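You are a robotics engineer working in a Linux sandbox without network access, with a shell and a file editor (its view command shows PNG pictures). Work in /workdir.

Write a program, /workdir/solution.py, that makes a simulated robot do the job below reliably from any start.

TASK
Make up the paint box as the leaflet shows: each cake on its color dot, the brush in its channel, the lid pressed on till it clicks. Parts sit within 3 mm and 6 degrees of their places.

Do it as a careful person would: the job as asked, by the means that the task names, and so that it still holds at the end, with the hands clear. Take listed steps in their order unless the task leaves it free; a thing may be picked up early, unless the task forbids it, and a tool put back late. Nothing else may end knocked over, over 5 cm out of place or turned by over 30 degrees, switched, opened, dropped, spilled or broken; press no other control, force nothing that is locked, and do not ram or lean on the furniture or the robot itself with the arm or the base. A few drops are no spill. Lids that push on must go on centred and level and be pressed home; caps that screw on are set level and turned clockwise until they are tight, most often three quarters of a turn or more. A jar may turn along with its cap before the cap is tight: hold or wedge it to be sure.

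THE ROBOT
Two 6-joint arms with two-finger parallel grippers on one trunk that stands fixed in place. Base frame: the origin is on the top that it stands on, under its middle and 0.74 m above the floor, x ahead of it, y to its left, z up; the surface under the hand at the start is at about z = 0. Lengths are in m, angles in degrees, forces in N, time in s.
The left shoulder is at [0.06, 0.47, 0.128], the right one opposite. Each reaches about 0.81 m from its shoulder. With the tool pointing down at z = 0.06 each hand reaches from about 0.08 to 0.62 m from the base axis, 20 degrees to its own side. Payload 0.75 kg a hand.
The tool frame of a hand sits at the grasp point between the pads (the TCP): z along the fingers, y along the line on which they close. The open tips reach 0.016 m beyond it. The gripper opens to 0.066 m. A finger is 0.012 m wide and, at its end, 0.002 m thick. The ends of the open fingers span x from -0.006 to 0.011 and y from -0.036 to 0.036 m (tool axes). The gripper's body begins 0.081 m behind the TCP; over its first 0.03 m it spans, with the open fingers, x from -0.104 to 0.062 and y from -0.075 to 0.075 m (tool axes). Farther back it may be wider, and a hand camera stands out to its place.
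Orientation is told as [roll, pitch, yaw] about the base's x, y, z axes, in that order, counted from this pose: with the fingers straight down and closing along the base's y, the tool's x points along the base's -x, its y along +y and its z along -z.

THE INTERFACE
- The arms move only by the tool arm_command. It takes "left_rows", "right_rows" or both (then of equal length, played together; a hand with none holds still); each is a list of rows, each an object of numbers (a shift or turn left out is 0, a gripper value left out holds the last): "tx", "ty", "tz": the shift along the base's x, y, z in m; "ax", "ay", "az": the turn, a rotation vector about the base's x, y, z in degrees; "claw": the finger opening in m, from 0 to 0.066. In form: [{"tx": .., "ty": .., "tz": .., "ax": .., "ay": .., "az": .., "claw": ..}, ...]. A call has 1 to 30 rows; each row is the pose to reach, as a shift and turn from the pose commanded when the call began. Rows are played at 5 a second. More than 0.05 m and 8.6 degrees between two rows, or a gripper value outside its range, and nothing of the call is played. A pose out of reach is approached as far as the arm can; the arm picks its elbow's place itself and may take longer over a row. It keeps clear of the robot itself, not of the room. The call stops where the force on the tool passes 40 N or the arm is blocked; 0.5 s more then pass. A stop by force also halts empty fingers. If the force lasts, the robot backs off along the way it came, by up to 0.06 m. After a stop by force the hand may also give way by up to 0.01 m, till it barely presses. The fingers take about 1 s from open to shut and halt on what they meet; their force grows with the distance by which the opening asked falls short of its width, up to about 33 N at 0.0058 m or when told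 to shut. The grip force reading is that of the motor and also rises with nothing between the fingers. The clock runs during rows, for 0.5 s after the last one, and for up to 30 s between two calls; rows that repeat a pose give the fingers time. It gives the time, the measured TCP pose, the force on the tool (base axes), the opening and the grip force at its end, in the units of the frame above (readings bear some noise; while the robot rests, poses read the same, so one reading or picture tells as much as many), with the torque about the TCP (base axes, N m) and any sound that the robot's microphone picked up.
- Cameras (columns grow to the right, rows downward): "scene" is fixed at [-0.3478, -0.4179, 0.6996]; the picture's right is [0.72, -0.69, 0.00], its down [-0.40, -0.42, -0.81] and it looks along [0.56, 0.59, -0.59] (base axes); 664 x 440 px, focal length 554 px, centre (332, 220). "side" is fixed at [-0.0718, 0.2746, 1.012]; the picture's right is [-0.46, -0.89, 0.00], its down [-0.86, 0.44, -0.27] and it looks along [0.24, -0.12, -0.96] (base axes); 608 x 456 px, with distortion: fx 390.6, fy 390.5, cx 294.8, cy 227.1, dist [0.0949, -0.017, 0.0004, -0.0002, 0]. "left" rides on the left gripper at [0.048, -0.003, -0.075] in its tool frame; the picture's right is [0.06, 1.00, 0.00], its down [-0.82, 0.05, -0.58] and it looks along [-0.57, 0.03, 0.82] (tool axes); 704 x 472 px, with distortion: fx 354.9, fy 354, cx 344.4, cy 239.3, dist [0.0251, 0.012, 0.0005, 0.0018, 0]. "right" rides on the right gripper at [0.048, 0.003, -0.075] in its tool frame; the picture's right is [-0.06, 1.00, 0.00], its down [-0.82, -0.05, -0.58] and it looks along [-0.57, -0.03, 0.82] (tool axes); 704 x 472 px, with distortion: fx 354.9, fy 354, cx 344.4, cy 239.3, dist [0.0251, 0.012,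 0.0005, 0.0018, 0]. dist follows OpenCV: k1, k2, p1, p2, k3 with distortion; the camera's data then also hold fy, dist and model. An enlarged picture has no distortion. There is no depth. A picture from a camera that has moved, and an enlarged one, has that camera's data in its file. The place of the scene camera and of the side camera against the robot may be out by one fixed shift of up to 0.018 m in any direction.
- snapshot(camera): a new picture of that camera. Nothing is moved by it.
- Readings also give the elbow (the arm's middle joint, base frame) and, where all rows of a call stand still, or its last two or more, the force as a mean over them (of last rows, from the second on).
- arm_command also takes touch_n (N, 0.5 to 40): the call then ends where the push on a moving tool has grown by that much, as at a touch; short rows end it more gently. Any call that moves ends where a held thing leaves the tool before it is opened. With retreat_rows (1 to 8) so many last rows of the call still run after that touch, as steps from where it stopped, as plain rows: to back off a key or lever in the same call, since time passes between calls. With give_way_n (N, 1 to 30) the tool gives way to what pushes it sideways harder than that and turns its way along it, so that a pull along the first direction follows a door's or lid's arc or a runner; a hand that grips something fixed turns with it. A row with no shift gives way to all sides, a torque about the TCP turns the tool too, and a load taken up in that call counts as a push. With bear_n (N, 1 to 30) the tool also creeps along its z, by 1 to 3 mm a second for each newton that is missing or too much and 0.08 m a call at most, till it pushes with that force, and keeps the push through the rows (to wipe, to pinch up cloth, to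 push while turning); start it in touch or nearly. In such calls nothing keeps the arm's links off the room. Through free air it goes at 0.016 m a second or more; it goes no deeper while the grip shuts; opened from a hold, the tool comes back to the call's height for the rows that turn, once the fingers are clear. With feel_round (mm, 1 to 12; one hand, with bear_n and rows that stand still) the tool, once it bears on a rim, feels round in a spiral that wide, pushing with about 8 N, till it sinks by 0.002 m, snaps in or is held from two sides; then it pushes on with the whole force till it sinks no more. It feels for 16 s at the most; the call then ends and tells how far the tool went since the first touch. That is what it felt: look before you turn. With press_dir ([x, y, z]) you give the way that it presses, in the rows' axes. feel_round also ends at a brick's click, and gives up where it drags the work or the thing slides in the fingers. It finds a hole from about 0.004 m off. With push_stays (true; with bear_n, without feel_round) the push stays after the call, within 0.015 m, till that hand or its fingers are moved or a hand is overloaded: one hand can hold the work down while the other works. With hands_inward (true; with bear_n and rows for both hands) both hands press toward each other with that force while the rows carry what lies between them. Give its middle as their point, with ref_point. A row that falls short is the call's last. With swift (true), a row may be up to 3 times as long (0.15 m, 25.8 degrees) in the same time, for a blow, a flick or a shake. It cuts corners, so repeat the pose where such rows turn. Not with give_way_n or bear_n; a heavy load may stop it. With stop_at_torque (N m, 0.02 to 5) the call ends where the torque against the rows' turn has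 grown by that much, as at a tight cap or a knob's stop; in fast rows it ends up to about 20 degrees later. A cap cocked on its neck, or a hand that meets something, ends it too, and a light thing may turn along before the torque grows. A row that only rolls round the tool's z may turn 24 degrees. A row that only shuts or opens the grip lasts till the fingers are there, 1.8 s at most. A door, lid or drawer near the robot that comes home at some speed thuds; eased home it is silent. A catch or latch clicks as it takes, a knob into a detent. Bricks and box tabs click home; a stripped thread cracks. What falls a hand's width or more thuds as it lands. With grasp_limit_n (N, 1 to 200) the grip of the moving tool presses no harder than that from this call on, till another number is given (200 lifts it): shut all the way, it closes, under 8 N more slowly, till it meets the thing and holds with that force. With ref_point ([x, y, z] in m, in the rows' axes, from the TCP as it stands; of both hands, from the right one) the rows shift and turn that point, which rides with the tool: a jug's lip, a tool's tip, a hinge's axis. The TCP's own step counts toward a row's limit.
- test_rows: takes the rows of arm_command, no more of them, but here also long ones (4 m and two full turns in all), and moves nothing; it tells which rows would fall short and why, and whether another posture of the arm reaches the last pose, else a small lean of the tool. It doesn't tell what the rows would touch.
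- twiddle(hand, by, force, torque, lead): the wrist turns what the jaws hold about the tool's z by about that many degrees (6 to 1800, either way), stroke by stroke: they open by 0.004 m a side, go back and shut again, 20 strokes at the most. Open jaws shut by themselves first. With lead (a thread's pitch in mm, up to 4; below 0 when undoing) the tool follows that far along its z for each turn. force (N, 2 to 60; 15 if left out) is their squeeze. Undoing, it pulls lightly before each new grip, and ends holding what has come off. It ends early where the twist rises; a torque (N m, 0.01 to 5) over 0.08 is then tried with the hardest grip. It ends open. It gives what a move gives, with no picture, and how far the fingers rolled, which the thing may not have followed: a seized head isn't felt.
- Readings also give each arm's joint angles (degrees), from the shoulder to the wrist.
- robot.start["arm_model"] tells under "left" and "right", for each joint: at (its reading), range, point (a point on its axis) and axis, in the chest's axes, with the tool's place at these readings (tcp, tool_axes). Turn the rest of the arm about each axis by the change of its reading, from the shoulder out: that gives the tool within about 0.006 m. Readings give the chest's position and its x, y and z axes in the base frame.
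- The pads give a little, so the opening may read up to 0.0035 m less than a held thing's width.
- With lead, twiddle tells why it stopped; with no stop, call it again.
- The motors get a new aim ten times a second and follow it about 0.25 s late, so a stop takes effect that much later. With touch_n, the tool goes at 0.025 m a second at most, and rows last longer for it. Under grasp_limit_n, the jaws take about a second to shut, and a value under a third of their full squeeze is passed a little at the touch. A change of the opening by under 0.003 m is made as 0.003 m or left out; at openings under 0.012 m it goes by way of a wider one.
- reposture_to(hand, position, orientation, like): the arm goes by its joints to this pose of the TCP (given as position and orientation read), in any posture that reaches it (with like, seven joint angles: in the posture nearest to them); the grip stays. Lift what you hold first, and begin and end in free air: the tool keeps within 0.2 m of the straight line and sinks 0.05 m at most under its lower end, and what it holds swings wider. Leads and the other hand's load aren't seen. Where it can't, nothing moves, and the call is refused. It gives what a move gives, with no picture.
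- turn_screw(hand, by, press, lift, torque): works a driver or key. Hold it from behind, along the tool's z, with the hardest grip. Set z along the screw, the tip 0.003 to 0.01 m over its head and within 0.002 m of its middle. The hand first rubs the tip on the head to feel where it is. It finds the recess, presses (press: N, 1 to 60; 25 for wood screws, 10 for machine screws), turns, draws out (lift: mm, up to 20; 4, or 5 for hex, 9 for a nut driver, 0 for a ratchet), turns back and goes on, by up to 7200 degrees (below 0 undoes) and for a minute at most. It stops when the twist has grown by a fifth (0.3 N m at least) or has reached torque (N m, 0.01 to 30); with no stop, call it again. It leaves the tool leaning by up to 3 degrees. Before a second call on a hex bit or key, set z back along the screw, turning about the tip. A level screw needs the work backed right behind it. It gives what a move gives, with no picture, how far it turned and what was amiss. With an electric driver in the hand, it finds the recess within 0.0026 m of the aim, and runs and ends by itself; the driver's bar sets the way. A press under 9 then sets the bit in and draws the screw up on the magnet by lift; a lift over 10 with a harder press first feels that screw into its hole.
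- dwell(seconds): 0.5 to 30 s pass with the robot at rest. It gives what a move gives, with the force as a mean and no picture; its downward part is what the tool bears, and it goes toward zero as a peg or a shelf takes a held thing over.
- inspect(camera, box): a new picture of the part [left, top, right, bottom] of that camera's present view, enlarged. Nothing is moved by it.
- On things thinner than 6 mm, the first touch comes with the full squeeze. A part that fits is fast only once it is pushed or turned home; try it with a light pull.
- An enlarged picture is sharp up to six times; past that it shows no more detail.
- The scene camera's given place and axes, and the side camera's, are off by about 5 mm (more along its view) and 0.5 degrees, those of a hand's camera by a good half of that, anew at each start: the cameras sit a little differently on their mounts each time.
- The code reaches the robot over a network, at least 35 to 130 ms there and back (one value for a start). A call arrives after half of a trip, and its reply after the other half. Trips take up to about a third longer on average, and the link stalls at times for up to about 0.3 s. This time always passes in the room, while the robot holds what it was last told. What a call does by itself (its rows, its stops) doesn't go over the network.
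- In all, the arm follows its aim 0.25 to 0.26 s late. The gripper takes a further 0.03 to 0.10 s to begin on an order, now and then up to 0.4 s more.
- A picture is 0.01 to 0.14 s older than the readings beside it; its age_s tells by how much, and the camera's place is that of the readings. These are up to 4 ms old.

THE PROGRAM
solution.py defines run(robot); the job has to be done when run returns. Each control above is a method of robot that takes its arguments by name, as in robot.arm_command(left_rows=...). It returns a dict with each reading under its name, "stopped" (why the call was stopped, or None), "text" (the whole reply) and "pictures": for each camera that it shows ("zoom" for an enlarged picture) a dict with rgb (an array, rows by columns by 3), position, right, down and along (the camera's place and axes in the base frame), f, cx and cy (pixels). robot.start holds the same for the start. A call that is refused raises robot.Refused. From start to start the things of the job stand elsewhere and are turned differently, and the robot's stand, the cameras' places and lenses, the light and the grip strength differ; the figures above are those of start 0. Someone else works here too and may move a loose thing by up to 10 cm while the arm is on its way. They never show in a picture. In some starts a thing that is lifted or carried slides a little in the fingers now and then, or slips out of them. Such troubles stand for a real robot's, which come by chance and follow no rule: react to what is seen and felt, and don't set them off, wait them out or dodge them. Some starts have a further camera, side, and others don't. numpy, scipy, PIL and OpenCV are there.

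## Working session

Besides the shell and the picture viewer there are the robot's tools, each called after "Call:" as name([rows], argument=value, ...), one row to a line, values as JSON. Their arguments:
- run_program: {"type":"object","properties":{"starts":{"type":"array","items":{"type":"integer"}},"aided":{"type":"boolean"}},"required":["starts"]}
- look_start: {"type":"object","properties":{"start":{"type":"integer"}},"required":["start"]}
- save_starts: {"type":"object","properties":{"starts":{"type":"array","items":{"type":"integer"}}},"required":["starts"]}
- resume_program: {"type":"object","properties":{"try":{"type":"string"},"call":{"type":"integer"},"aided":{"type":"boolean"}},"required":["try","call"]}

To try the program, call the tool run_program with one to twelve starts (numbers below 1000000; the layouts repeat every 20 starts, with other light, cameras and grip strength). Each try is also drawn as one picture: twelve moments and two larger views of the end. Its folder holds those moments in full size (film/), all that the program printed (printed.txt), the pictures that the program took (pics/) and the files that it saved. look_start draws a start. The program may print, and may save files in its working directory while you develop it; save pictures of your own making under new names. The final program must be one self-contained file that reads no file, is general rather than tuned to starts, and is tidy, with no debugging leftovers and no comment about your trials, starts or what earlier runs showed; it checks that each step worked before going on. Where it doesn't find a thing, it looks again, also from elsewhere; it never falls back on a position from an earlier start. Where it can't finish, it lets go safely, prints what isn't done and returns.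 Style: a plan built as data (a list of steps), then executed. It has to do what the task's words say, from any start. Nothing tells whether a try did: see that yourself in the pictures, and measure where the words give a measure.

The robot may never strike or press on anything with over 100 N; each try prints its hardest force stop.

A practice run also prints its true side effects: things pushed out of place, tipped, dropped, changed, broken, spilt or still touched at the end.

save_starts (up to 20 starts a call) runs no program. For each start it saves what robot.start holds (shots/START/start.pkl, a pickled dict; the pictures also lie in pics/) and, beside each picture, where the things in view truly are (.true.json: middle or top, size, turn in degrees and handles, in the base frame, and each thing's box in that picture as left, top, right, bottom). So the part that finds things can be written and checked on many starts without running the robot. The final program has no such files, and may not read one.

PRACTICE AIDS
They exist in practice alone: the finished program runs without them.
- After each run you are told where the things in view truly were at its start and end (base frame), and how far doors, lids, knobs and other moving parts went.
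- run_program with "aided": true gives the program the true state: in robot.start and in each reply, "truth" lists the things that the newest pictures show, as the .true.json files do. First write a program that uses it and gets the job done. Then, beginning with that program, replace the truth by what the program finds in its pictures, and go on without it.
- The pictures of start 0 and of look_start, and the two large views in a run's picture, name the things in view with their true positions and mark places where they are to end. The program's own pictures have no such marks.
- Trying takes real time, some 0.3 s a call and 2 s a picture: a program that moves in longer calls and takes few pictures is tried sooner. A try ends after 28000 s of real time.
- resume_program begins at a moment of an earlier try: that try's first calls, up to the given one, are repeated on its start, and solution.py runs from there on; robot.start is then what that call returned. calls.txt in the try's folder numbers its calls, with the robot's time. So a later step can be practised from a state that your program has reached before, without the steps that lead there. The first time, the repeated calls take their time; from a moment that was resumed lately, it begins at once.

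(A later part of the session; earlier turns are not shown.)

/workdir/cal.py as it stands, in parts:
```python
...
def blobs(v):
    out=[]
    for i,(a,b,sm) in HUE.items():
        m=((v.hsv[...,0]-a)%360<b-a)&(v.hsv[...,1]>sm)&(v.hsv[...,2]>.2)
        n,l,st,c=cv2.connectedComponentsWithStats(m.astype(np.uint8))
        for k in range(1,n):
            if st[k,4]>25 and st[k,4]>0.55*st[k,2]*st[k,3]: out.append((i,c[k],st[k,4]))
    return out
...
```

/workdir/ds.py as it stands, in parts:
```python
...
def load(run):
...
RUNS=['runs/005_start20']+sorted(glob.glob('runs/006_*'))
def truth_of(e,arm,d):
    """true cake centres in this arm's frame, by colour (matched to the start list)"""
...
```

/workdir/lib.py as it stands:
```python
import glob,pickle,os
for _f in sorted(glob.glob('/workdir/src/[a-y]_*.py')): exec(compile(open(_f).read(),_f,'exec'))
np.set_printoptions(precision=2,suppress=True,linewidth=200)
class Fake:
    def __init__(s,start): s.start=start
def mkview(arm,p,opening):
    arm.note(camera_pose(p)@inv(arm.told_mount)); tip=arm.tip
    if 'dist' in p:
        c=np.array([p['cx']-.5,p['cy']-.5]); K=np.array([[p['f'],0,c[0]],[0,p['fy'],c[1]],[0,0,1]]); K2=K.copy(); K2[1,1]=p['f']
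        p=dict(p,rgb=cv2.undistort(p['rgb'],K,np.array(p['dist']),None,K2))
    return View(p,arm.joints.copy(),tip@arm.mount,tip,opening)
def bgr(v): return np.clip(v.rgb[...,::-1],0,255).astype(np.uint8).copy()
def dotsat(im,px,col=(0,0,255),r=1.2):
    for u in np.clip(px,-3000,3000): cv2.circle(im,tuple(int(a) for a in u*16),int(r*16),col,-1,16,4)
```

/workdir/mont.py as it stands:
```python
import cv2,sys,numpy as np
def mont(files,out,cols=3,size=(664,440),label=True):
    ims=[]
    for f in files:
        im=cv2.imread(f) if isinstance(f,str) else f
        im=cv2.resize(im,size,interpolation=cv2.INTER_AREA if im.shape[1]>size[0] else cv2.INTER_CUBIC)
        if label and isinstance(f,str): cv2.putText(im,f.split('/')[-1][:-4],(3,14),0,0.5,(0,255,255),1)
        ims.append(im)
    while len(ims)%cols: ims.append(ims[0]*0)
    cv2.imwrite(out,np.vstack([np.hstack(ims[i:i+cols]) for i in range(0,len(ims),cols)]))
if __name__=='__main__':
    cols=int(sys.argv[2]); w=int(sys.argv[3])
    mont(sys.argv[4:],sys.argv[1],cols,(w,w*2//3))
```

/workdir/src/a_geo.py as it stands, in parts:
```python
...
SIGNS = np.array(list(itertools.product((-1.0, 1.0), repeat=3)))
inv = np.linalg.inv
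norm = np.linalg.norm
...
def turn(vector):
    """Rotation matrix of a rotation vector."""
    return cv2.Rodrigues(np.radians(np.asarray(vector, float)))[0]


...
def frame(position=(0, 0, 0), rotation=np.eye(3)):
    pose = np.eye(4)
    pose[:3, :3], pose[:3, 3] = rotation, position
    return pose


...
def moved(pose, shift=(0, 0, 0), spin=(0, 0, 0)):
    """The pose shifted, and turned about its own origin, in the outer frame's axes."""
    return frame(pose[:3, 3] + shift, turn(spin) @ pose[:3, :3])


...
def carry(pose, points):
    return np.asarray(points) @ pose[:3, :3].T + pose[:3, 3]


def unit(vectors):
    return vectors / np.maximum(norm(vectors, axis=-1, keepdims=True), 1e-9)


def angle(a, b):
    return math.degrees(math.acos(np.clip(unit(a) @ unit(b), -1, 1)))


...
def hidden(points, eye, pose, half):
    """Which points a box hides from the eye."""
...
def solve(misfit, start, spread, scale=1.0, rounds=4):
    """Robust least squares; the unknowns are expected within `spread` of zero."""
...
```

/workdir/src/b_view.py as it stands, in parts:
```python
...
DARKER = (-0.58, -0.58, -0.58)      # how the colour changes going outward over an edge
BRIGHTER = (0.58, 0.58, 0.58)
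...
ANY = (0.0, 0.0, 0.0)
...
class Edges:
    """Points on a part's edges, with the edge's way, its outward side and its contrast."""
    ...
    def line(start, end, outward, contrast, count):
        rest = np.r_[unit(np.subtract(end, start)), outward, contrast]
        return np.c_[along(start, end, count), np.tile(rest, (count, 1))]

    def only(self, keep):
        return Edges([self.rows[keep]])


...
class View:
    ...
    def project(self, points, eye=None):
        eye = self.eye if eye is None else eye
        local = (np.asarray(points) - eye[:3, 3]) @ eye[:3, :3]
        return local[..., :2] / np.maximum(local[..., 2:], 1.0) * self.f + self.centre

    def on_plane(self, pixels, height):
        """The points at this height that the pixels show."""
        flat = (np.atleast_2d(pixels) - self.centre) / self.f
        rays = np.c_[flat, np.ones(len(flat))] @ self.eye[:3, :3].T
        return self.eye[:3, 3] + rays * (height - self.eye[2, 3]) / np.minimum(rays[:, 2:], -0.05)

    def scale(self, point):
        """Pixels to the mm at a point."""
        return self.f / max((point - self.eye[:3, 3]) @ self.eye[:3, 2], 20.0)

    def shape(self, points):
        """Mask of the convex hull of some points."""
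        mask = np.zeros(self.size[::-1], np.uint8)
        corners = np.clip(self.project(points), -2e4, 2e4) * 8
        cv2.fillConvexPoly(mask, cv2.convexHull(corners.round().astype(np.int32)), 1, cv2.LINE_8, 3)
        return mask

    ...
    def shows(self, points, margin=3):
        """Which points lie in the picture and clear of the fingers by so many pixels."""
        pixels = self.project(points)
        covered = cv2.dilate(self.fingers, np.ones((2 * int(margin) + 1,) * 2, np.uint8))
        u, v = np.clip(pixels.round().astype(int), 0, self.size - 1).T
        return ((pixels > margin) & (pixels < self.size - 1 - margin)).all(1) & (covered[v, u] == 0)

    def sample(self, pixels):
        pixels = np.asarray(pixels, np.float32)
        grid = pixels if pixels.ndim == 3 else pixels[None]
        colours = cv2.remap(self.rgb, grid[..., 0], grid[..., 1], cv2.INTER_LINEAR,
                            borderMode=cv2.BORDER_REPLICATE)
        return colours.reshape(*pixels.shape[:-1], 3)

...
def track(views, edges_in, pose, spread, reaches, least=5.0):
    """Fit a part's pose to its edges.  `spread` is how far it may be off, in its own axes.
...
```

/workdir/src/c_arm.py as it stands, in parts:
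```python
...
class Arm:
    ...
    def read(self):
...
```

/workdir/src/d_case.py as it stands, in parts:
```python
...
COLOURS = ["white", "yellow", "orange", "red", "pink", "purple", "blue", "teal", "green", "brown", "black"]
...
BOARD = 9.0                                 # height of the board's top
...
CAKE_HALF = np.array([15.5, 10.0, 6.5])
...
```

```bash
cd /workdir && cat > src/e_cakes.py <<'E'
# ------------------------------------------------------------------ finding cakes

# A cake's frame has x along its length, y across it and z through its thickness.
BEVEL = 0.7
HUES = {"yellow": (40, 66), "orange": (10, 37), "red": (-14, 11), "pink": (310, 357), "purple": (250, 297),
        "blue": (210, 248), "teal": (158, 197), "green": (92, 147), "brown": (8, 27)}
COMPASS = np.array([turn(Z * a)[0, :2] for a in range(0, 360, 12)])
ATTITUDES = np.array([turn(Z * yaw) @ turn(Y * pitch) @ turn(X * roll)
                      for yaw in range(0, 360, 12) for pitch in (0, 14, 28, 42, 90)
                      for roll in range(-75, 91, 15) if yaw < 180 or pitch % 90])


class Blob:
    """A patch of a picture that has a cake's colour, size and shape."""

    def __init__(self, view, hull, area):
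        self.view, self.hull, self.area = view, hull, area
        self.place = view.on_plane(hull.mean(0), BOARD + 4)[0]
        self.steadiness = 1


def likeness(view, colour):
    """A picture in which this colour is high, and the levels at which to cut it."""
    hue, saturation, value = np.moveaxis(view.hsv, 2, 0)
    if colour == "white":
        return view.rgb[..., 2] * (saturation < 0.22), np.arange(110, 254, 4)
    if colour == "black":
        return -value * (saturation * value < 0.075), np.arange(-0.44, -0.1, 0.03)
    first, last = HUES[colour]
    lowest = {"pink": 0.1, "yellow": 0.45, "orange": 0.5}.get(colour, 0.35)
    return saturation * ((hue - first) % 360 < last - first), np.arange(lowest, lowest + 0.36, 0.04)


def find_blobs(view, colour):
    """The patches that could be this cake, wholly in view, those with the sharpest outline first."""
    picture, levels = likeness(view, colour)
    blocked = cv2.dilate(view.fingers, np.ones((5, 5), np.uint8))
    blocked[[0, -1]], blocked[:, [0, -1]] = 1, 1
    found = []
    for level in levels:
        mask = cv2.morphologyEx((picture > level).astype(np.uint8), cv2.MORPH_OPEN, np.ones((5, 5), np.uint8))
        for contour in cv2.findContours(mask, cv2.RETR_LIST, cv2.CHAIN_APPROX_NONE)[0]:
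            area = -cv2.contourArea(contour, True)
            if area < 120 or blocked[contour[:, 0, 1], contour[:, 0, 0]].any():
                continue
            hull = cv2.convexHull(contour)
            blob = Blob(view, hull[:, 0].astype(float), area)
            ray = unit(blob.place - view.eye[:3, 3])
            flat = (view.on_plane(blob.hull, blob.place[2]) - view.eye[:3, 3])
            flat *= norm(blob.place - view.eye[:3, 3]) / (flat @ ray)[:, None]
            flat = (flat @ np.linalg.svd(ray[None])[2][1:].T).astype(np.float32)
            width, length = sorted(cv2.minAreaRect(flat)[1])
            if area > 0.9 * cv2.contourArea(hull) and 10 < width < 33 and 19 < length < 43 \
                    and 230 < cv2.contourArea(flat) < 930:
                found.append(blob)
    for blob in found:
        blob.steadiness = sum(norm(blob.place - other.place) < 4 and 0.9 < other.area / blob.area < 1.11
                              for other in found)
    best = []
    for blob in sorted(found, key=lambda b: -b.steadiness):
        if blob.steadiness > 1 and all(norm(blob.place - other.place) > 12 for other in best):
            best.append(blob)
    return [blob for blob in best if shade_fits(blob, colour)]


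def shade_fits(blob, colour):
    """Tell orange from brown, and white and black from grey, by the brightness against the ground."""
    middle = blob.hull.mean(0)
    inside = blob.view.sample(np.vstack([middle + (blob.hull - middle) * k for k in (0.2, 0.5, 0.7)]))
    around = blob.view.sample(middle + (blob.hull - middle) * 1.7)
    ratio = np.percentile(inside.max(1), 75) / np.percentile(around.max(1), 70)
    low, high = {"orange": (0.88, 9), "brown": (0.25, 0.88), "white": (0.97, 9), "black": (0, 0.45)}.get(colour, (0, 9))
    return low < ratio < high


def cake_edges(view, pose, colour, tint, others=()):
    """The edges of a cake that a view shows; `tint` is the cake's colour in that view."""
    eye = carry(inv(pose), view.eye[:3, 3])
    hue = unit(np.asarray(tint, float))
    outline = {"white": DARKER, "black": BRIGHTER}.get(colour, unit(1 - hue * hue.sum()) * 1.5)
    rows = []
    for axis in range(3):
        way, first, second = np.roll(np.eye(3), -axis, 0)
        for a, b in itertools.product((first, -first), (second, -second)):
            middle, span = (a + b) * (CAKE_HALF - BEVEL), way * (CAKE_HALF - 2)
            sight = unit(eye - middle)
            facing = sorted([a @ sight, b @ sight])
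            count = int(CAKE_HALF[axis] * math.sqrt(1 - (way @ sight) ** 2))
            if facing[0] < 0 < facing[1]:
                out = np.cross(way, sight)
                out = unit(out * np.sign(out @ (a + b)))
                shaded = colour == "white" and (a if a @ sight > 0 else b) @ pose[2, :3] < 0.5
                contrast = ANY if shaded else outline
            elif facing[0] > 0.08:
                out, contrast = unit(a + b), ANY
            else:
                continue
            middle = middle + out * BEVEL
            if count:
                rows.append(Edges.line(middle - span, middle + span, out, contrast, count))
    edges = Edges(rows)
    points = carry(pose, edges.points)
    keep = view.shows(points, 3 + view.f / 250)
    for other, half in others:
        keep &= ~hidden(points, view.eye[:3, 3], other, half)
    return edges.only(keep)


def tint_at(view, pose):
    return np.median(view.sample(view.project(carry(pose, SIGNS * (5, 3, 1)))), 0)


def depth_below(pose):
    """How far a cake reaches under its middle."""
    return np.abs(pose[..., 2, :3]) @ (CAKE_HALF - BEVEL) + BEVEL


def tilt_of(pose):
    return math.degrees(math.acos(min(abs(pose[2, 2]), 1.0)))


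def cake_guesses(blob, corners):
    """Poses in which some corners of a cake give this outline, the best first."""
    view = blob.view
    extent = (blob.hull @ COMPASS.T).max(0) + 0.5
    shapes = np.einsum("nij,kj->nki", ATTITUDES, corners)
    costs, poses = [], []
    for floor in (0.0, BOARD):
        heights = floor + depth_below(ATTITUDES)
        pixels = np.tile(blob.hull.mean(0), (len(shapes), 1))
        for _ in range(2):
            places = view.on_plane(pixels, heights[:, None])
            errors = extent - (view.project(places[:, None] + shapes) @ COMPASS.T).max(1)
            pixels += errors @ COMPASS * 2 / len(COMPASS)
        costs += list(errors.std(1) + 0.5 * np.abs(errors.mean(1)))
        poses += [frame(place, rotation) for place, rotation in zip(places, ATTITUDES)]
    guesses = []
    for k in np.argsort(costs)[:60]:
        if all(np.abs(np.diag(poses[k][:3, :3].T @ other[:3, :3])).min() < 0.93 for other in guesses):
            guesses.append(poses[k])
    return guesses


def fit_cake(blob, colour):
    """The pose of the cake that a patch shows, and how well its edges agree (0 to 1)."""
    view = blob.view
    corners = SIGNS * (CAKE_HALF - 0.3)
    guesses = cake_guesses(blob, corners)[:5]
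    if colour == "white":
        guesses += cake_guesses(blob, corners[corners[:, 2] > 0])[:5]
    tint = tint_at(view, guesses[0])
    extent = (blob.hull @ COMPASS.T).max(0)
    fits = []
    for guess in guesses:
        pose, share = track([view], lambda v, p: cake_edges(v, p, colour, tint), guess,
                            [3, 3, 3, 6, 6, 6], (2.5, 1.5, 0.8, 0.5), 4)
        beyond = (extent - (view.project(carry(pose, corners)) @ COMPASS.T).max(0)) / view.scale(pose[:3, 3])
        astray = np.maximum(beyond, 0 if colour == "white" else -beyond)
        foot = pose[2, 3] - depth_below(pose)
        unrest = min(abs(foot), abs(foot - BOARD) + 0.3 * min(tilt_of(pose), 90 - tilt_of(pose)))
        fits.append((share - 0.3 * np.maximum(astray - 0.5, 0).mean() - 0.01 * max(unrest - 3, 0), pose))
    score, pose = max(fits, key=lambda fit: fit[0])
    return pose, score


E
cat > t.py <<'E'
exec(open('ds.py').read())
import time,sys
for r in RUNS:
    d,arms=load(r); found={}; false=[]; t0=time.time()
    for e in d['log']:
        if e['tag']!='survey' or e['h'] not in arms: continue
        v=view(e,arms); T=truth_of(dict(truth=d['start']['truth']),arms[e['h']],d)
        for c in COLOURS:
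            for b in find_blobs(v,c):
                err=b.place-T[c][0]
                if norm(err[:2])<20: found.setdefault(c,[]).append((round(norm(err[:2])),b.steadiness))
                else: false.append((e['i'],c,*b.place[:2].round().astype(int).tolist(),int(b.steadiness)))
    print(r,'missing',[c for c in COLOURS if c not in found],'maxerr',max(x[0] for l in found.values() for x in l),'steady',[int(max(x[1] for x in found[c])) for c in found],'false',false,round(time.time()-t0,1))
E
python3 t.py
```

```text
runs/005_start20 missing ['white', 'purple', 'black'] maxerr 8 steady [9, 8, 5, 9, 3, 7, 9, 8] false [(8, 'green', 996, 17, 4), (8, 'brown', 969, 0, 3), (10, 'white', 279, 188, 6), (33, 'white', 409, -184, 7), (33, 'red', 360, -461, 7), (33, 'pink', 362, -466, 5), (34, 'red', 216, -336, 7)] 0.8
runs/006_start22 missing ['black'] maxerr 6 steady [7, 8, 8, 17, 8, 6, 9, 9, 9, 9] false [(10, 'white', 255, 89, 6), (10, 'white', 280, 92, 5), (32, 'green', 975, -64, 3), (32, 'brown', 954, -90, 3), (32, 'black', 942, -116, 3), (33, 'red', 351, -559, 7), (33, 'pink', 353, -566, 2), (34, 'orange', 272, -398, 2), (34, 'green', 282, -491, 2), (35, 'orange', 270, -399, 3)] 0.8
runs/006_start23 missing ['black'] maxerr 8 steady [6, 8, 11, 9, 8, 9, 9, 9, 9, 9] false [(10, 'white', 285, 92, 6), (32, 'white', 988, 107, 4), (33, 'red', 351, -566, 6), (34, 'orange', 272, -402, 2), (34, 'purple', 281, -566, 2)] 0.8
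runs/006_start25 missing ['yellow', 'black'] maxerr 6 steady [8, 9, 6, 19, 9, 9, 9, 7, 9] false [(10, 'white', 289, 90, 2), (32, 'brown', 976, 110, 2), (33, 'red', 349, -564, 7), (33, 'pink', 351, -566, 3), (34, 'green', 282, -488, 2)] 0.8
runs/006_start26 missing ['yellow', 'red', 'pink', 'purple', 'blue', 'green', 'black'] maxerr 3 steady [6, 8, 8, 17] false [(8, 'teal', 991, -55, 4), (8, 'green', 975, -76, 6), (8, 'brown', 955, -95, 3), (10, 'white', 241, 84, 8), (10, 'white', 267, 90, 6)] 0.4
runs/006_start27 missing ['black'] maxerr 6 steady [5, 7, 7, 16, 8, 6, 9, 6, 8, 8] false [(10, 'white', 280, 143, 6), (10, 'white', 253, 137, 5), (32, 'brown', 949, 169, 3), (33, 'red', 358, -515, 7), (33, 'pink', 361, -515, 3)] 0.8
runs/006_start28 missing ['black'] maxerr 5 steady [7, 8, 9, 15, 7, 9, 9, 8, 6, 5] false [(10, 'white', 284, 93, 3), (33, 'red', 352, -556, 7), (33, 'pink', 355, -565, 3)] 0.7
runs/006_start29 missing ['blue', 'brown', 'black'] maxerr 6 steady [9, 9, 18, 6, 9, 9, 9, 7] false [(10, 'white', 290, 90, 7), (32, 'teal', 973, -41, 4), (32, 'green', 953, -68, 2), (32, 'brown', 935, -96, 5), (32, 'black', 927, -120, 3), (33, 'red', 347, -556, 7), (33, 'pink', 353, -563, 4), (34, 'green', 282, -484, 3)] 0.8
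runs/006_start31 missing ['black'] maxerr 6 steady [8, 9, 8, 20, 7, 9, 9, 9, 9, 6] false [(10, 'white', 281, 90, 6), (33, 'red', 359, -565, 8), (34, 'orange', 277, -402, 3), (34, 'red', 214, -440, 2), (34, 'green', 288, -492, 2), (35, 'orange', 274, -399, 3)] 0.7
runs/006_start32 missing ['black'] maxerr 7 steady [9, 9, 13, 8, 7, 7, 8, 9, 9, 9] false [(10, 'white', 253, 84, 8), (10, 'white', 279, 90, 7), (33, 'pink', 359, -565, 3), (34, 'red', 213, -435, 3), (34, 'green', 287, -487, 2), (35, 'orange', 275, -399, 3)] 0.7
runs/006_start33 missing ['black'] maxerr 6 steady [7, 9, 8, 25, 8, 8, 9, 9, 9, 9] false [(10, 'white', 286, 93, 4), (33, 'red', 352, -568, 7), (33, 'red', 326, -356, 3), (33, 'pink', 354, -572, 3), (34, 'green', 285, -492, 2)] 0.8
runs/006_start34 missing ['purple', 'brown', 'black'] maxerr 5 steady [8, 6, 18, 9, 8, 9, 8, 6] false [(10, 'white', 253, 137, 3), (31, 'red', 353, -507, 7), (31, 'pink', 358, -511, 3), (32, 'red', 211, -385, 3), (32, 'green', 287, -433, 2)] 0.7
runs/006_start36 missing ['black'] maxerr 5 steady [7, 9, 8, 15, 7, 6, 7, 9, 9, 8] false [(10, 'white', 240, 83, 4), (10, 'white', 269, 88, 3), (33, 'red', 341, -565, 8), (33, 'pink', 341, -568, 4), (34, 'orange', 262, -399, 3), (34, 'red', 198, -438, 7), (34, 'green', 272, -489, 2), (35, 'orange', 262, -399, 2)] 0.7
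```

```bash
cd /workdir && python3 - <<'E'
s=open('src/e_cakes.py').read()
s=s.replace("return -value * (saturation * value < 0.075), np.arange(-0.44, -0.1, 0.03)","return (1 - value) * (saturation * value < 0.075), np.arange(0.58, 0.92, 0.025)")
open('src/e_cakes.py','w').write(s)
E
cat > t.py <<'E'
exec(open('ds.py').read())
import time,sys
bad=[];rows=[]
for r in RUNS:
    d,arms=load(r); t0=time.time()
    for e in d['log']:
        if e['tag'] not in 'AB' or e['h'] not in arms: continue
        v=view(e,arms); T=truth_of(dict(truth=d['start']['truth']),arms[e['h']],d)
        c=min(T,key=lambda c:norm(v.project(T[c][0])-v.size/2)); p,t=T[c]
        if c not in truth_of(e,arms[e['h']],d): continue
        B=[b for b in find_blobs(v,c)]
        im=bgr(v)
        if not B: print(r,e['i'],e['tag'],c,'no blob'); bad.append(im); continue
        pose,sc=fit_cake(B[0],c)
        err=pose[:3,3]-p; dt=tilt_of(pose)-t['tilt']
        rows.append([*err,dt,sc,e['tag']=='A'])
        if abs(dt)>5 or sc<0.6 or abs(err[2])>4:
            print(r,e['i'],e['tag'],c,'err',err,'tilt',round(tilt_of(pose)),t['tilt'],'score',round(sc,2))
            dotsat(im,v.project(carry(pose,cake_edges(v,pose,c,tint_at(v,pose)).points)),(0,0,255) if c!='red' else (0,255,0),2); bad.append(im)
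a=np.array(rows)
for k in (1,0):
    b=a[a[:,5]==k]; print('mean',b.mean(0),'std',b.std(0),'pct',np.percentile(b[:,4],[2,10,50]))
mont(bad[:24],'v/a.png',6,(330,220))
E
time python3 t.py
```

```text
runs/005_start20 15 B orange err [-2.87  0.67 -0.28] tilt 8 0 score 0.81
runs/005_start20 18 A teal err [-1.93  0.82 -3.04] tilt 11 0 score 1.0
runs/005_start20 20 A brown err [-1.18  0.61  3.7 ] tilt 10 0 score 0.81
runs/005_start20 21 B brown err [-3.19  1.32  1.92] tilt 12 0 score 0.75
runs/005_start20 22 A black err [-2.45 -0.07 -3.38] tilt 10 0 score 0.94
runs/005_start20 36 A yellow err [-5.4   0.39  4.11] tilt 6 0 score 0.96
runs/005_start20 37 B yellow err [-5.08  0.23  2.13] tilt 7 0 score 0.92
runs/005_start20 41 B pink err [-4.07 -0.77  2.03] tilt 10 0 score 1.0
runs/005_start20 44 A green err [-3.56  0.7   0.89] tilt 13 0 score 0.88
runs/006_start22 16 A purple err [-1.57 -0.08 -1.08] tilt 17 0 score 0.82
runs/006_start22 17 B purple err [-2.14  0.18 -1.32] tilt 5 0 score 0.97
runs/006_start22 22 A black no blob
runs/006_start22 23 B black no blob
runs/006_start22 36 A yellow err [-1.52 -0.22  0.32] tilt 6 0 score 1.0
runs/006_start22 37 B yellow err [-1.63 -0.03  0.53] tilt 7 0 score 0.98
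runs/006_start22 38 A red err [-2.75  0.94  3.46] tilt 8 0 score 0.86
runs/006_start22 40 A pink err [-2.58  0.48 -1.17] tilt 13 0 score 0.96
runs/006_start22 41 B pink err [-2.74  0.42  0.34] tilt 6 0 score 0.99
runs/006_start22 44 A green err [-2.08 -0.08 -0.78] tilt 5 0 score 0.99
runs/006_start22 45 B green err [-2.09  0.91 -1.08] tilt 28 0 score 0.69
runs/006_start23 14 A orange err [-2.55  0.98 -0.05] tilt 8 0 score 0.83
runs/006_start23 17 B purple err [-2.28  0.25 -1.35] tilt 7 0 score 0.84
runs/006_start23 20 A brown err [-2.13 -0.72 -1.37] tilt 11 0 score 0.86
runs/006_start23 21 B brown err [-1.58  0.02 -2.77] tilt 9 0 score 0.75
runs/006_start23 22 A black err [-1.89 -0.22 -2.42] tilt 7 0 score 0.91
runs/006_start23 44 A green err [-3.36 -0.51 -3.7 ] tilt 11 0 score 1.0
runs/006_start23 45 B green err [-3.02 -0.06 -0.07] tilt 32 0 score 0.7
runs/006_start25 12 A white err [-3.21  0.1  -0.93] tilt 5 0 score 0.87
runs/006_start25 15 B orange err [-15.78   3.33  15.42] tilt 70 23 score 0.19
runs/006_start25 16 A purple err [-2.63  0.82  0.14] tilt 7 0 score 0.99
runs/006_start25 22 A black no blob
runs/006_start25 36 A yellow err [-2.47 -0.14  0.81] tilt 6 0 score 0.99
runs/006_start25 37 B yellow err [-2.06 -0.78  4.35] tilt 43 0 score 0.6
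runs/006_start25 41 B pink err [-1.76  0.79 -2.  ] tilt 9 0 score 0.68
runs/006_start26 18 A teal err [-2.66  0.14 -3.73] tilt 13 0 score 0.92
runs/006_start27 17 B purple err [-2.83 -0.14 -1.24] tilt 6 0 score 0.98
runs/006_start27 21 B brown err [-2.58 -0.3  -1.35] tilt 6 0 score 0.94
runs/006_start27 23 B black err [-2.28  1.14 -1.78] tilt 28 0 score 0.68
runs/006_start27 36 A yellow err [-1.55  0.37  4.25] tilt 11 0 score 0.94
runs/006_start27 37 B yellow err [-2.19  0.24  2.09] tilt 29 0 score 0.5
runs/006_start27 40 A pink err [-2.95  0.86  4.14] tilt 17 0 score 0.79
runs/006_start27 41 B pink err [-2.58  0.15  1.46] tilt 5 0 score 0.85
runs/006_start28 15 B orange err [-3.29  0.13  0.21] tilt 70 35 score 0.64
runs/006_start28 19 B teal err [-2.2   0.4  -0.87] tilt 6 0 score 0.95
runs/006_start28 37 B yellow err [-2.8  -0.7   2.36] tilt 18 24 score 0.79
runs/006_start28 39 B red err [-1.62  0.25 -0.26] tilt 7 0 score 0.96
runs/006_start28 40 A pink err [-1.3  -0.25  5.38] tilt 89 90 score 0.94
runs/006_start29 16 A purple err [-3.04 -0.31  3.26] tilt 24 0 score 0.76
runs/006_start29 17 B purple err [-2.05  0.01  0.37] tilt 34 0 score 0.69
runs/006_start29 18 A teal err [-2.27 -0.35 -0.6 ] tilt 7 0 score 0.99
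runs/006_start29 19 B teal err [-2.61 -0.61 -3.14] tilt 62 0 score 0.67
runs/006_start29 20 A brown err [-1.94 -0.6  -1.37] tilt 11 0 score 0.82
runs/006_start29 22 A black err [-2.49  0.95 11.26] tilt 50 28 score 0.44
runs/006_start29 37 B yellow err [-6.3   0.16 11.99] tilt 51 30 score 0.66
runs/006_start29 40 A pink err [-2.88  0.68  0.01] tilt 22 0 score 0.59
runs/006_start29 41 B pink err [-2.72  0.3   2.13] tilt 37 0 score 0.58
runs/006_start31 14 A orange err [-1.45 -0.57  0.43] tilt 26 17 score 0.74
runs/006_start31 22 A black no blob
runs/006_start31 36 A yellow err [-3.61 -0.67  6.14] tilt 39 0 score 0.48
runs/006_start31 37 B yellow err [-2.11  0.09  0.03] tilt 64 0 score 0.53
runs/006_start31 38 A red err [-1.98 -0.17 -0.05] tilt 41 0 score 0.63
runs/006_start32 12 A white err [-5.14  1.77  3.7 ] tilt 9 0 score 0.86
runs/006_start32 14 A orange err [-4.62  0.29  8.01] tilt 16 0 score 0.36
runs/006_start32 15 B orange err [-4.77 -1.46  7.34] tilt 9 0 score 0.56
runs/006_start32 18 A teal err [-2.15  0.42 -1.85] tilt 15 0 score 0.78
runs/006_start32 19 B teal err [-2.51  0.16 -0.91] tilt 7 0 score 0.96
runs/006_start32 22 A black err [-3.06  0.1  -0.94] tilt 5 0 score 1.0
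runs/006_start32 36 A yellow err [-4.67 -0.09 -1.58] tilt 11 0 score 0.96
runs/006_start32 44 A green err [-4.59  0.21 -0.63] tilt 7 0 score 0.99
runs/006_start33 16 A purple err [-3.1   0.26  3.75] tilt 23 0 score 0.84
runs/006_start33 20 A brown err [-2.83  0.43 -3.11] tilt 11 0 score 1.0
runs/006_start33 21 B brown err [-2.98 -0.14 -0.42] tilt 14 0 score 0.7
runs/006_start33 22 A black err [-1.95  0.35 -1.91] tilt 9 0 score 0.84
runs/006_start33 44 A green err [-1.15  0.24 -0.61] tilt 11 0 score 0.79
runs/006_start34 16 A purple err [-1.6  -0.4  -1.83] tilt 15 0 score 0.77
runs/006_start34 17 B purple err [-2.89 -0.42 -0.32] tilt 7 0 score 0.96
runs/006_start34 18 A teal err [-1.57  0.59  1.1 ] tilt 32 20 score 0.81
runs/006_start34 20 A black no blob
runs/006_start34 21 B black no blob
runs/006_start34 35 B yellow err [-3.55 -0.55  2.73] tilt 6 0 score 0.73
runs/006_start34 37 B red err [-2.81  0.34 -0.67] tilt 25 0 score 0.68
runs/006_start34 44 A brown err [-1.8   0.31 -2.66] tilt 7 0 score 0.82
runs/006_start36 12 A white err [-1.49  0.67  3.03] tilt 25 0 score 0.88
runs/006_start36 38 A red err [-2.51  1.03  5.01] tilt 14 0 score 0.76
mean [-2.49  0.14  0.04  4.72  0.92  1.  ] std [0.91 0.49 2.19 7.42 0.11 0.  ] pct [0.55 0.79 0.97]
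mean [-2.65  0.08 -0.15  5.76  0.91  0.  ] std [ 1.49  0.57  2.22 11.51  0.14  0.  ] pct [0.55 0.69 0.98]
real	0m20.513s
user	0m20.441s
sys	0m0.895s
```

View /workdir/v/a.png

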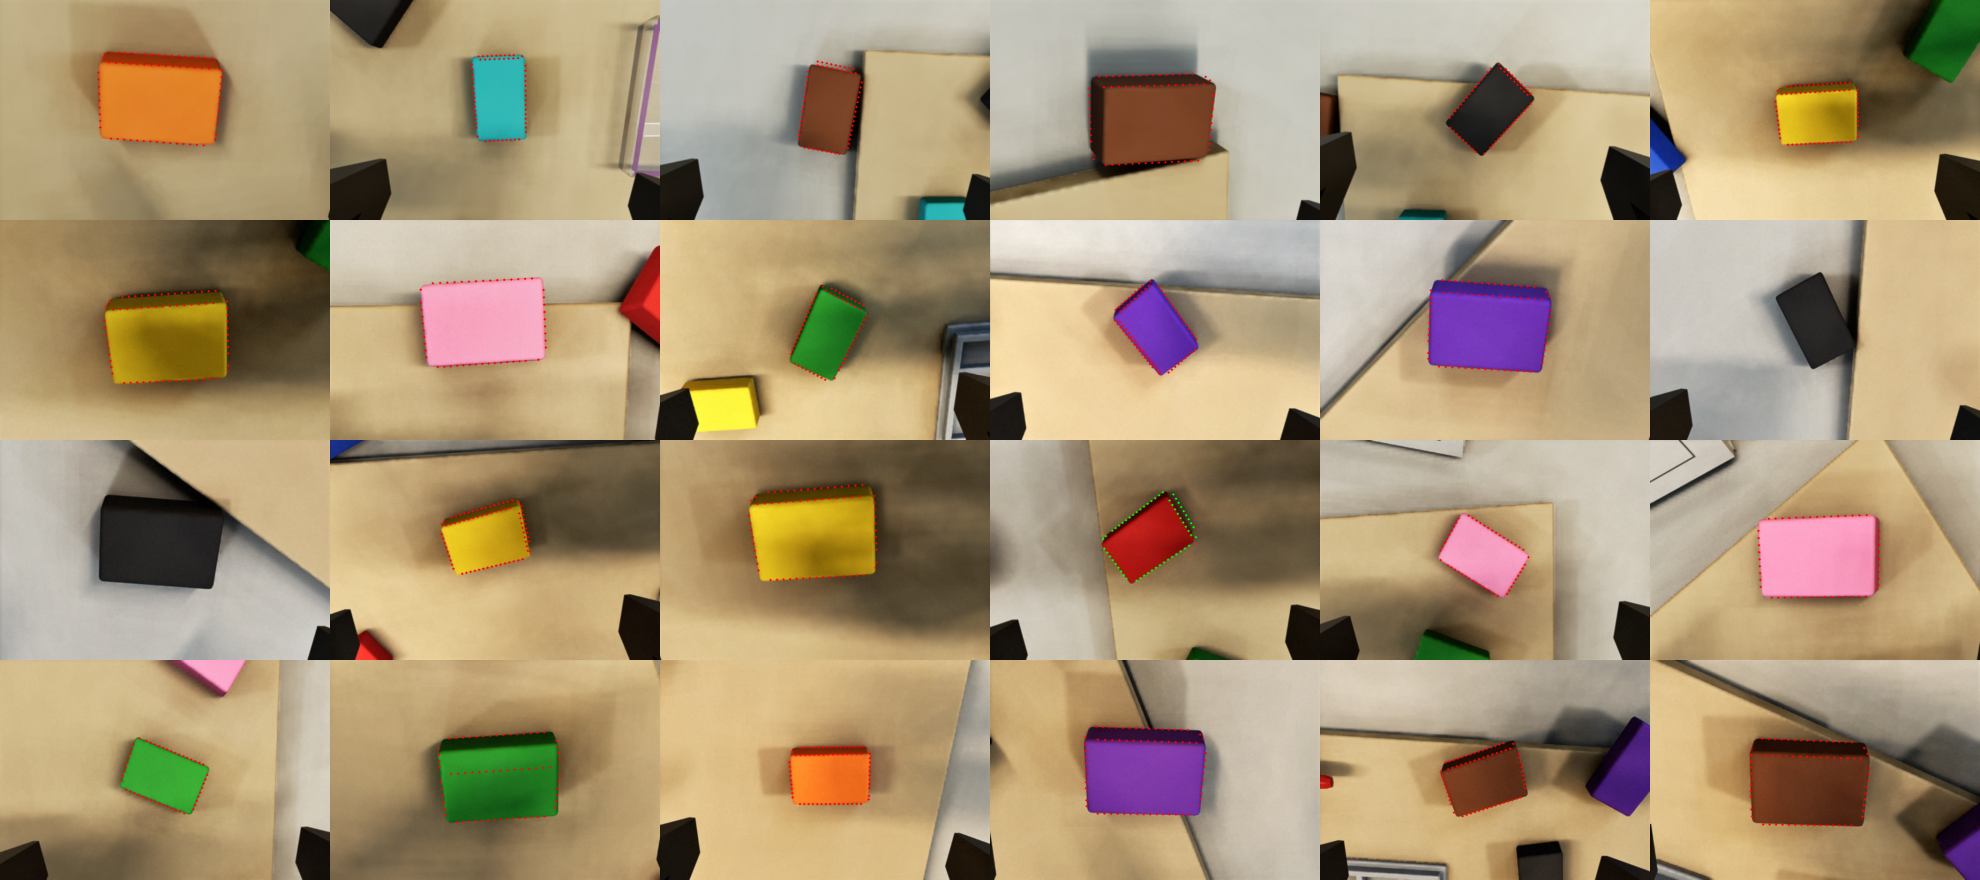

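```bash
cd /workdir && python3 - <<'E'
s=open('src/e_cakes.py').read()
a=s.index('def cake_guesses')
s=s[:a]+'''def outline_misfit(blob, places, attitudes, colour):
    """How far a patch reaches beyond cakes so posed, in mm, toward each point of the compass."""
    view, corners = blob.view, SIGNS * (CAKE_HALF - BEVEL)
    points = places[:, None] + corners @ np.swapaxes(attitudes, 1, 2)
    beyond = (blob.extent - view.project(points) @ COMPASS.T) / view.scale(blob.place) - BEVEL
    errors = beyond.min(1)
    if colour == "white":                               # its shaded faces may not be part of the patch
        up = attitudes[:, 2]
        up = up * (np.abs(up) == np.abs(up).max(1, keepdims=True))
        top_only = np.where((up @ corners.T > 0)[..., None], beyond, np.inf).min(1)
        errors = np.where(np.abs(top_only) < np.abs(errors), top_only, errors)
    return errors


def cake_guesses(blobs, colour):
    """Different resting poses that roughly give these outlines, the best first."""
    blob = blobs[-1]
    attitudes = np.tile(ATTITUDES, (2, 1, 1))
    heights = np.repeat([0.0, BOARD], len(ATTITUDES)) + depth_below(attitudes)
    pixels = np.tile(blob.hull.mean(0), (len(attitudes), 1))
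    for _ in range(3):
        places = blob.view.on_plane(pixels, heights[:, None])
        errors = outline_misfit(blob, places, attitudes, colour)
        pixels += errors @ COMPASS * 2 / len(COMPASS) * blob.view.scale(blob.place)
    costs = sum(np.abs(outline_misfit(each, places, attitudes, colour)).mean(1) / each.blur for each in blobs)
    guesses = []
    for k in np.argsort(costs)[:80]:
        if all(np.abs(np.diag(attitudes[k].T @ other[:3, :3])).min() < 0.95 for other in guesses):
            guesses.append(frame(places[k], attitudes[k]))
    return guesses[:5]


def laid_level(pose):
    """The cake's pose with the face that is most on top made level."""
    up = max(np.vstack([pose[:3, :3].T, -pose[:3, :3].T]), key=lambda axis: axis[2])
    return moved(pose, spin=unit(np.cross(up, Z)) * angle(up, Z))


def fit_cake(blobs, colour):
    """The resting pose of a cake seen in some patches, and the mean misfit of its outline in mm."""
    def fit(guess, level):
        def misfit(x):
            pose = moved(guess, x[:3], x[3:6])
            errors = []
            for blob, (across, down, bleed) in zip(blobs, x[6:].reshape(-1, 3)):
                reach = outline_misfit(blob, pose[None, :3, 3], pose[None, :3, :3], colour)[0]
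                errors.append((reach - COMPASS @ (across, down) - bleed * blob.blur) / (2 * blob.blur))
            foot = pose[2, 3] - depth_below(pose)
            return np.r_[np.concatenate(errors), min(foot, foot - BOARD, key=abs) / 4]

        lean = 0.01 if level else 20
        spread = np.r_[6, 6, 6, lean, lean, 20, [0.5, 0.5, 0.6] * len(blobs)]
        x = solve(misfit, np.zeros(len(spread)), spread, 1.0, rounds=6)
        cost = np.log1p(misfit(x) ** 2).sum() + ((x / spread)[6:] ** 2).sum() + (0 if level else 3 + 1.5 * len(blobs))
        return cost, moved(guess, x[:3], x[3:6]), np.abs(misfit(x)[-31:-1]).mean() * 2 * blobs[-1].blur

    guesses = cake_guesses(blobs, colour)
    fits = [fit(guess, False) for guess in guesses] + [fit(laid_level(guess), True) for guess in guesses]
    return min(fits, key=lambda found: found[0])[1:]


'''
s=s.replace('''        self.steadiness = 1
''','''        self.extent = (hull @ COMPASS.T).max(0) + 0.5
        self.blur = 0.1 + 0.6 / view.scale(self.place)   # how sure its outline is, in mm
        self.steadiness = 1
''')
s=s.replace('''    found = []
    for level in levels:
        mask = cv2.morphologyEx((picture > level).astype(np.uint8), cv2.MORPH_OPEN, np.ones((5, 5), np.uint8))
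''','''    width = int(view.scale(view.on_plane(view.size / 2, BOARD)[0]) * (2.5 if colour == "black" else 1)) * 2 + 3
    brush = cv2.getStructuringElement(cv2.MORPH_ELLIPSE, (width, width))
    found = []
    for level in levels:
        mask = (picture > level).astype(np.uint8)
        mask &= cv2.dilate(cv2.morphologyEx(mask, cv2.MORPH_OPEN, brush), np.ones((width // 5 * 2 + 1,) * 2))
''')
s=s.replace("area > 0.9 * cv2","area > 0.88 * cv2")
open('src/e_cakes.py','w').write(s)
E
cat > t.py <<'E'
exec(open('ds.py').read())
import time,sys
bad=[];rows=[]
def draw(b,pose):
    v=b.view; im=bgr(v); cv2.polylines(im,[b.hull.astype(np.int32)],True,(255,255,0),1)
    dotsat(im,v.project(carry(pose,cake_edges(v,pose,'red',(1,0,0)).points)),(0,0,255) if c!='red' else (0,255,0),2); return im
for r in RUNS:
    d,arms=load(r); t0=time.time(); seen={c:{} for c in COLOURS}; TT={}
    for e in d['log']:
        if e['tag']=='cal' or e['h'] not in arms: continue
        v=view(e,arms); T=truth_of(dict(truth=d['start']['truth']),arms[e['h']],d)
        if e['tag']=='survey':
            for c in COLOURS:
                for b in find_blobs(v,c):
                    if norm((b.place-T[c][0])[:2])<15: seen[c].setdefault('S',[]).append(b)
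            continue
        c=min(T,key=lambda c:norm(v.project(T[c][0])-v.size/2)); TT[c]=T[c]
        if c not in truth_of(e,arms[e['h']],d): continue
        B=find_blobs(v,c)
        if not B: print(r,e['i'],e['tag'],c,'no blob'); bad.append(bgr(v)); continue
        seen[c][e['tag']]=B[:1]
    for c,s in seen.items():
        for k,tags in enumerate(['SA','SAB']):
            if tags[-1] not in s or c not in TT: continue
            bl=[b for t in tags for b in s.get(t,[])[-2:]]; p,t=TT[c]
            pose,sc=fit_cake(bl,c); err=pose[:3,3]-p; dt=tilt_of(pose)-t['tilt']
            rows.append([*err,dt,sc,k])
            if abs(dt)>5 or sc>0.4 or abs(err[2])>2.5:
                print(r,tags,len(bl),c,'err',err,'tilt',round(tilt_of(pose)),t['tilt'],'score',round(sc,2)); bad.append(draw(bl[-1],pose))
a=np.array(rows)
for k in (0,1):
    b=a[a[:,5]==k]; print(len(b),'mean',b.mean(0),'std',b.std(0),'pct',np.percentile(b[:,4],[50,90,98]))
mont(bad[:24],'v/a.png',6,(330,220))
E
time python3 t.py
```

```text
Traceback (most recent call last):
  File "/workdir/t.py", line 14, in <module>
    for b in find_blobs(v,c):
             ~~~~~~~~~~^^^^^
  File "/workdir/src/e_cakes.py", line 46, in find_blobs
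    mask &= cv2.dilate(cv2.morphologyEx(mask, cv2.MORPH_OPEN, brush), np.ones((width // 5 * 2 + 1,) * 2))
                                                                      ~~~~~~~^^^^^^^^^^^^^^^^^^^^^^^^^^^
TypeError: 'float' object cannot be interpreted as an integer

real	0m0.172s
user	0m0.247s
sys	0m0.024s
```

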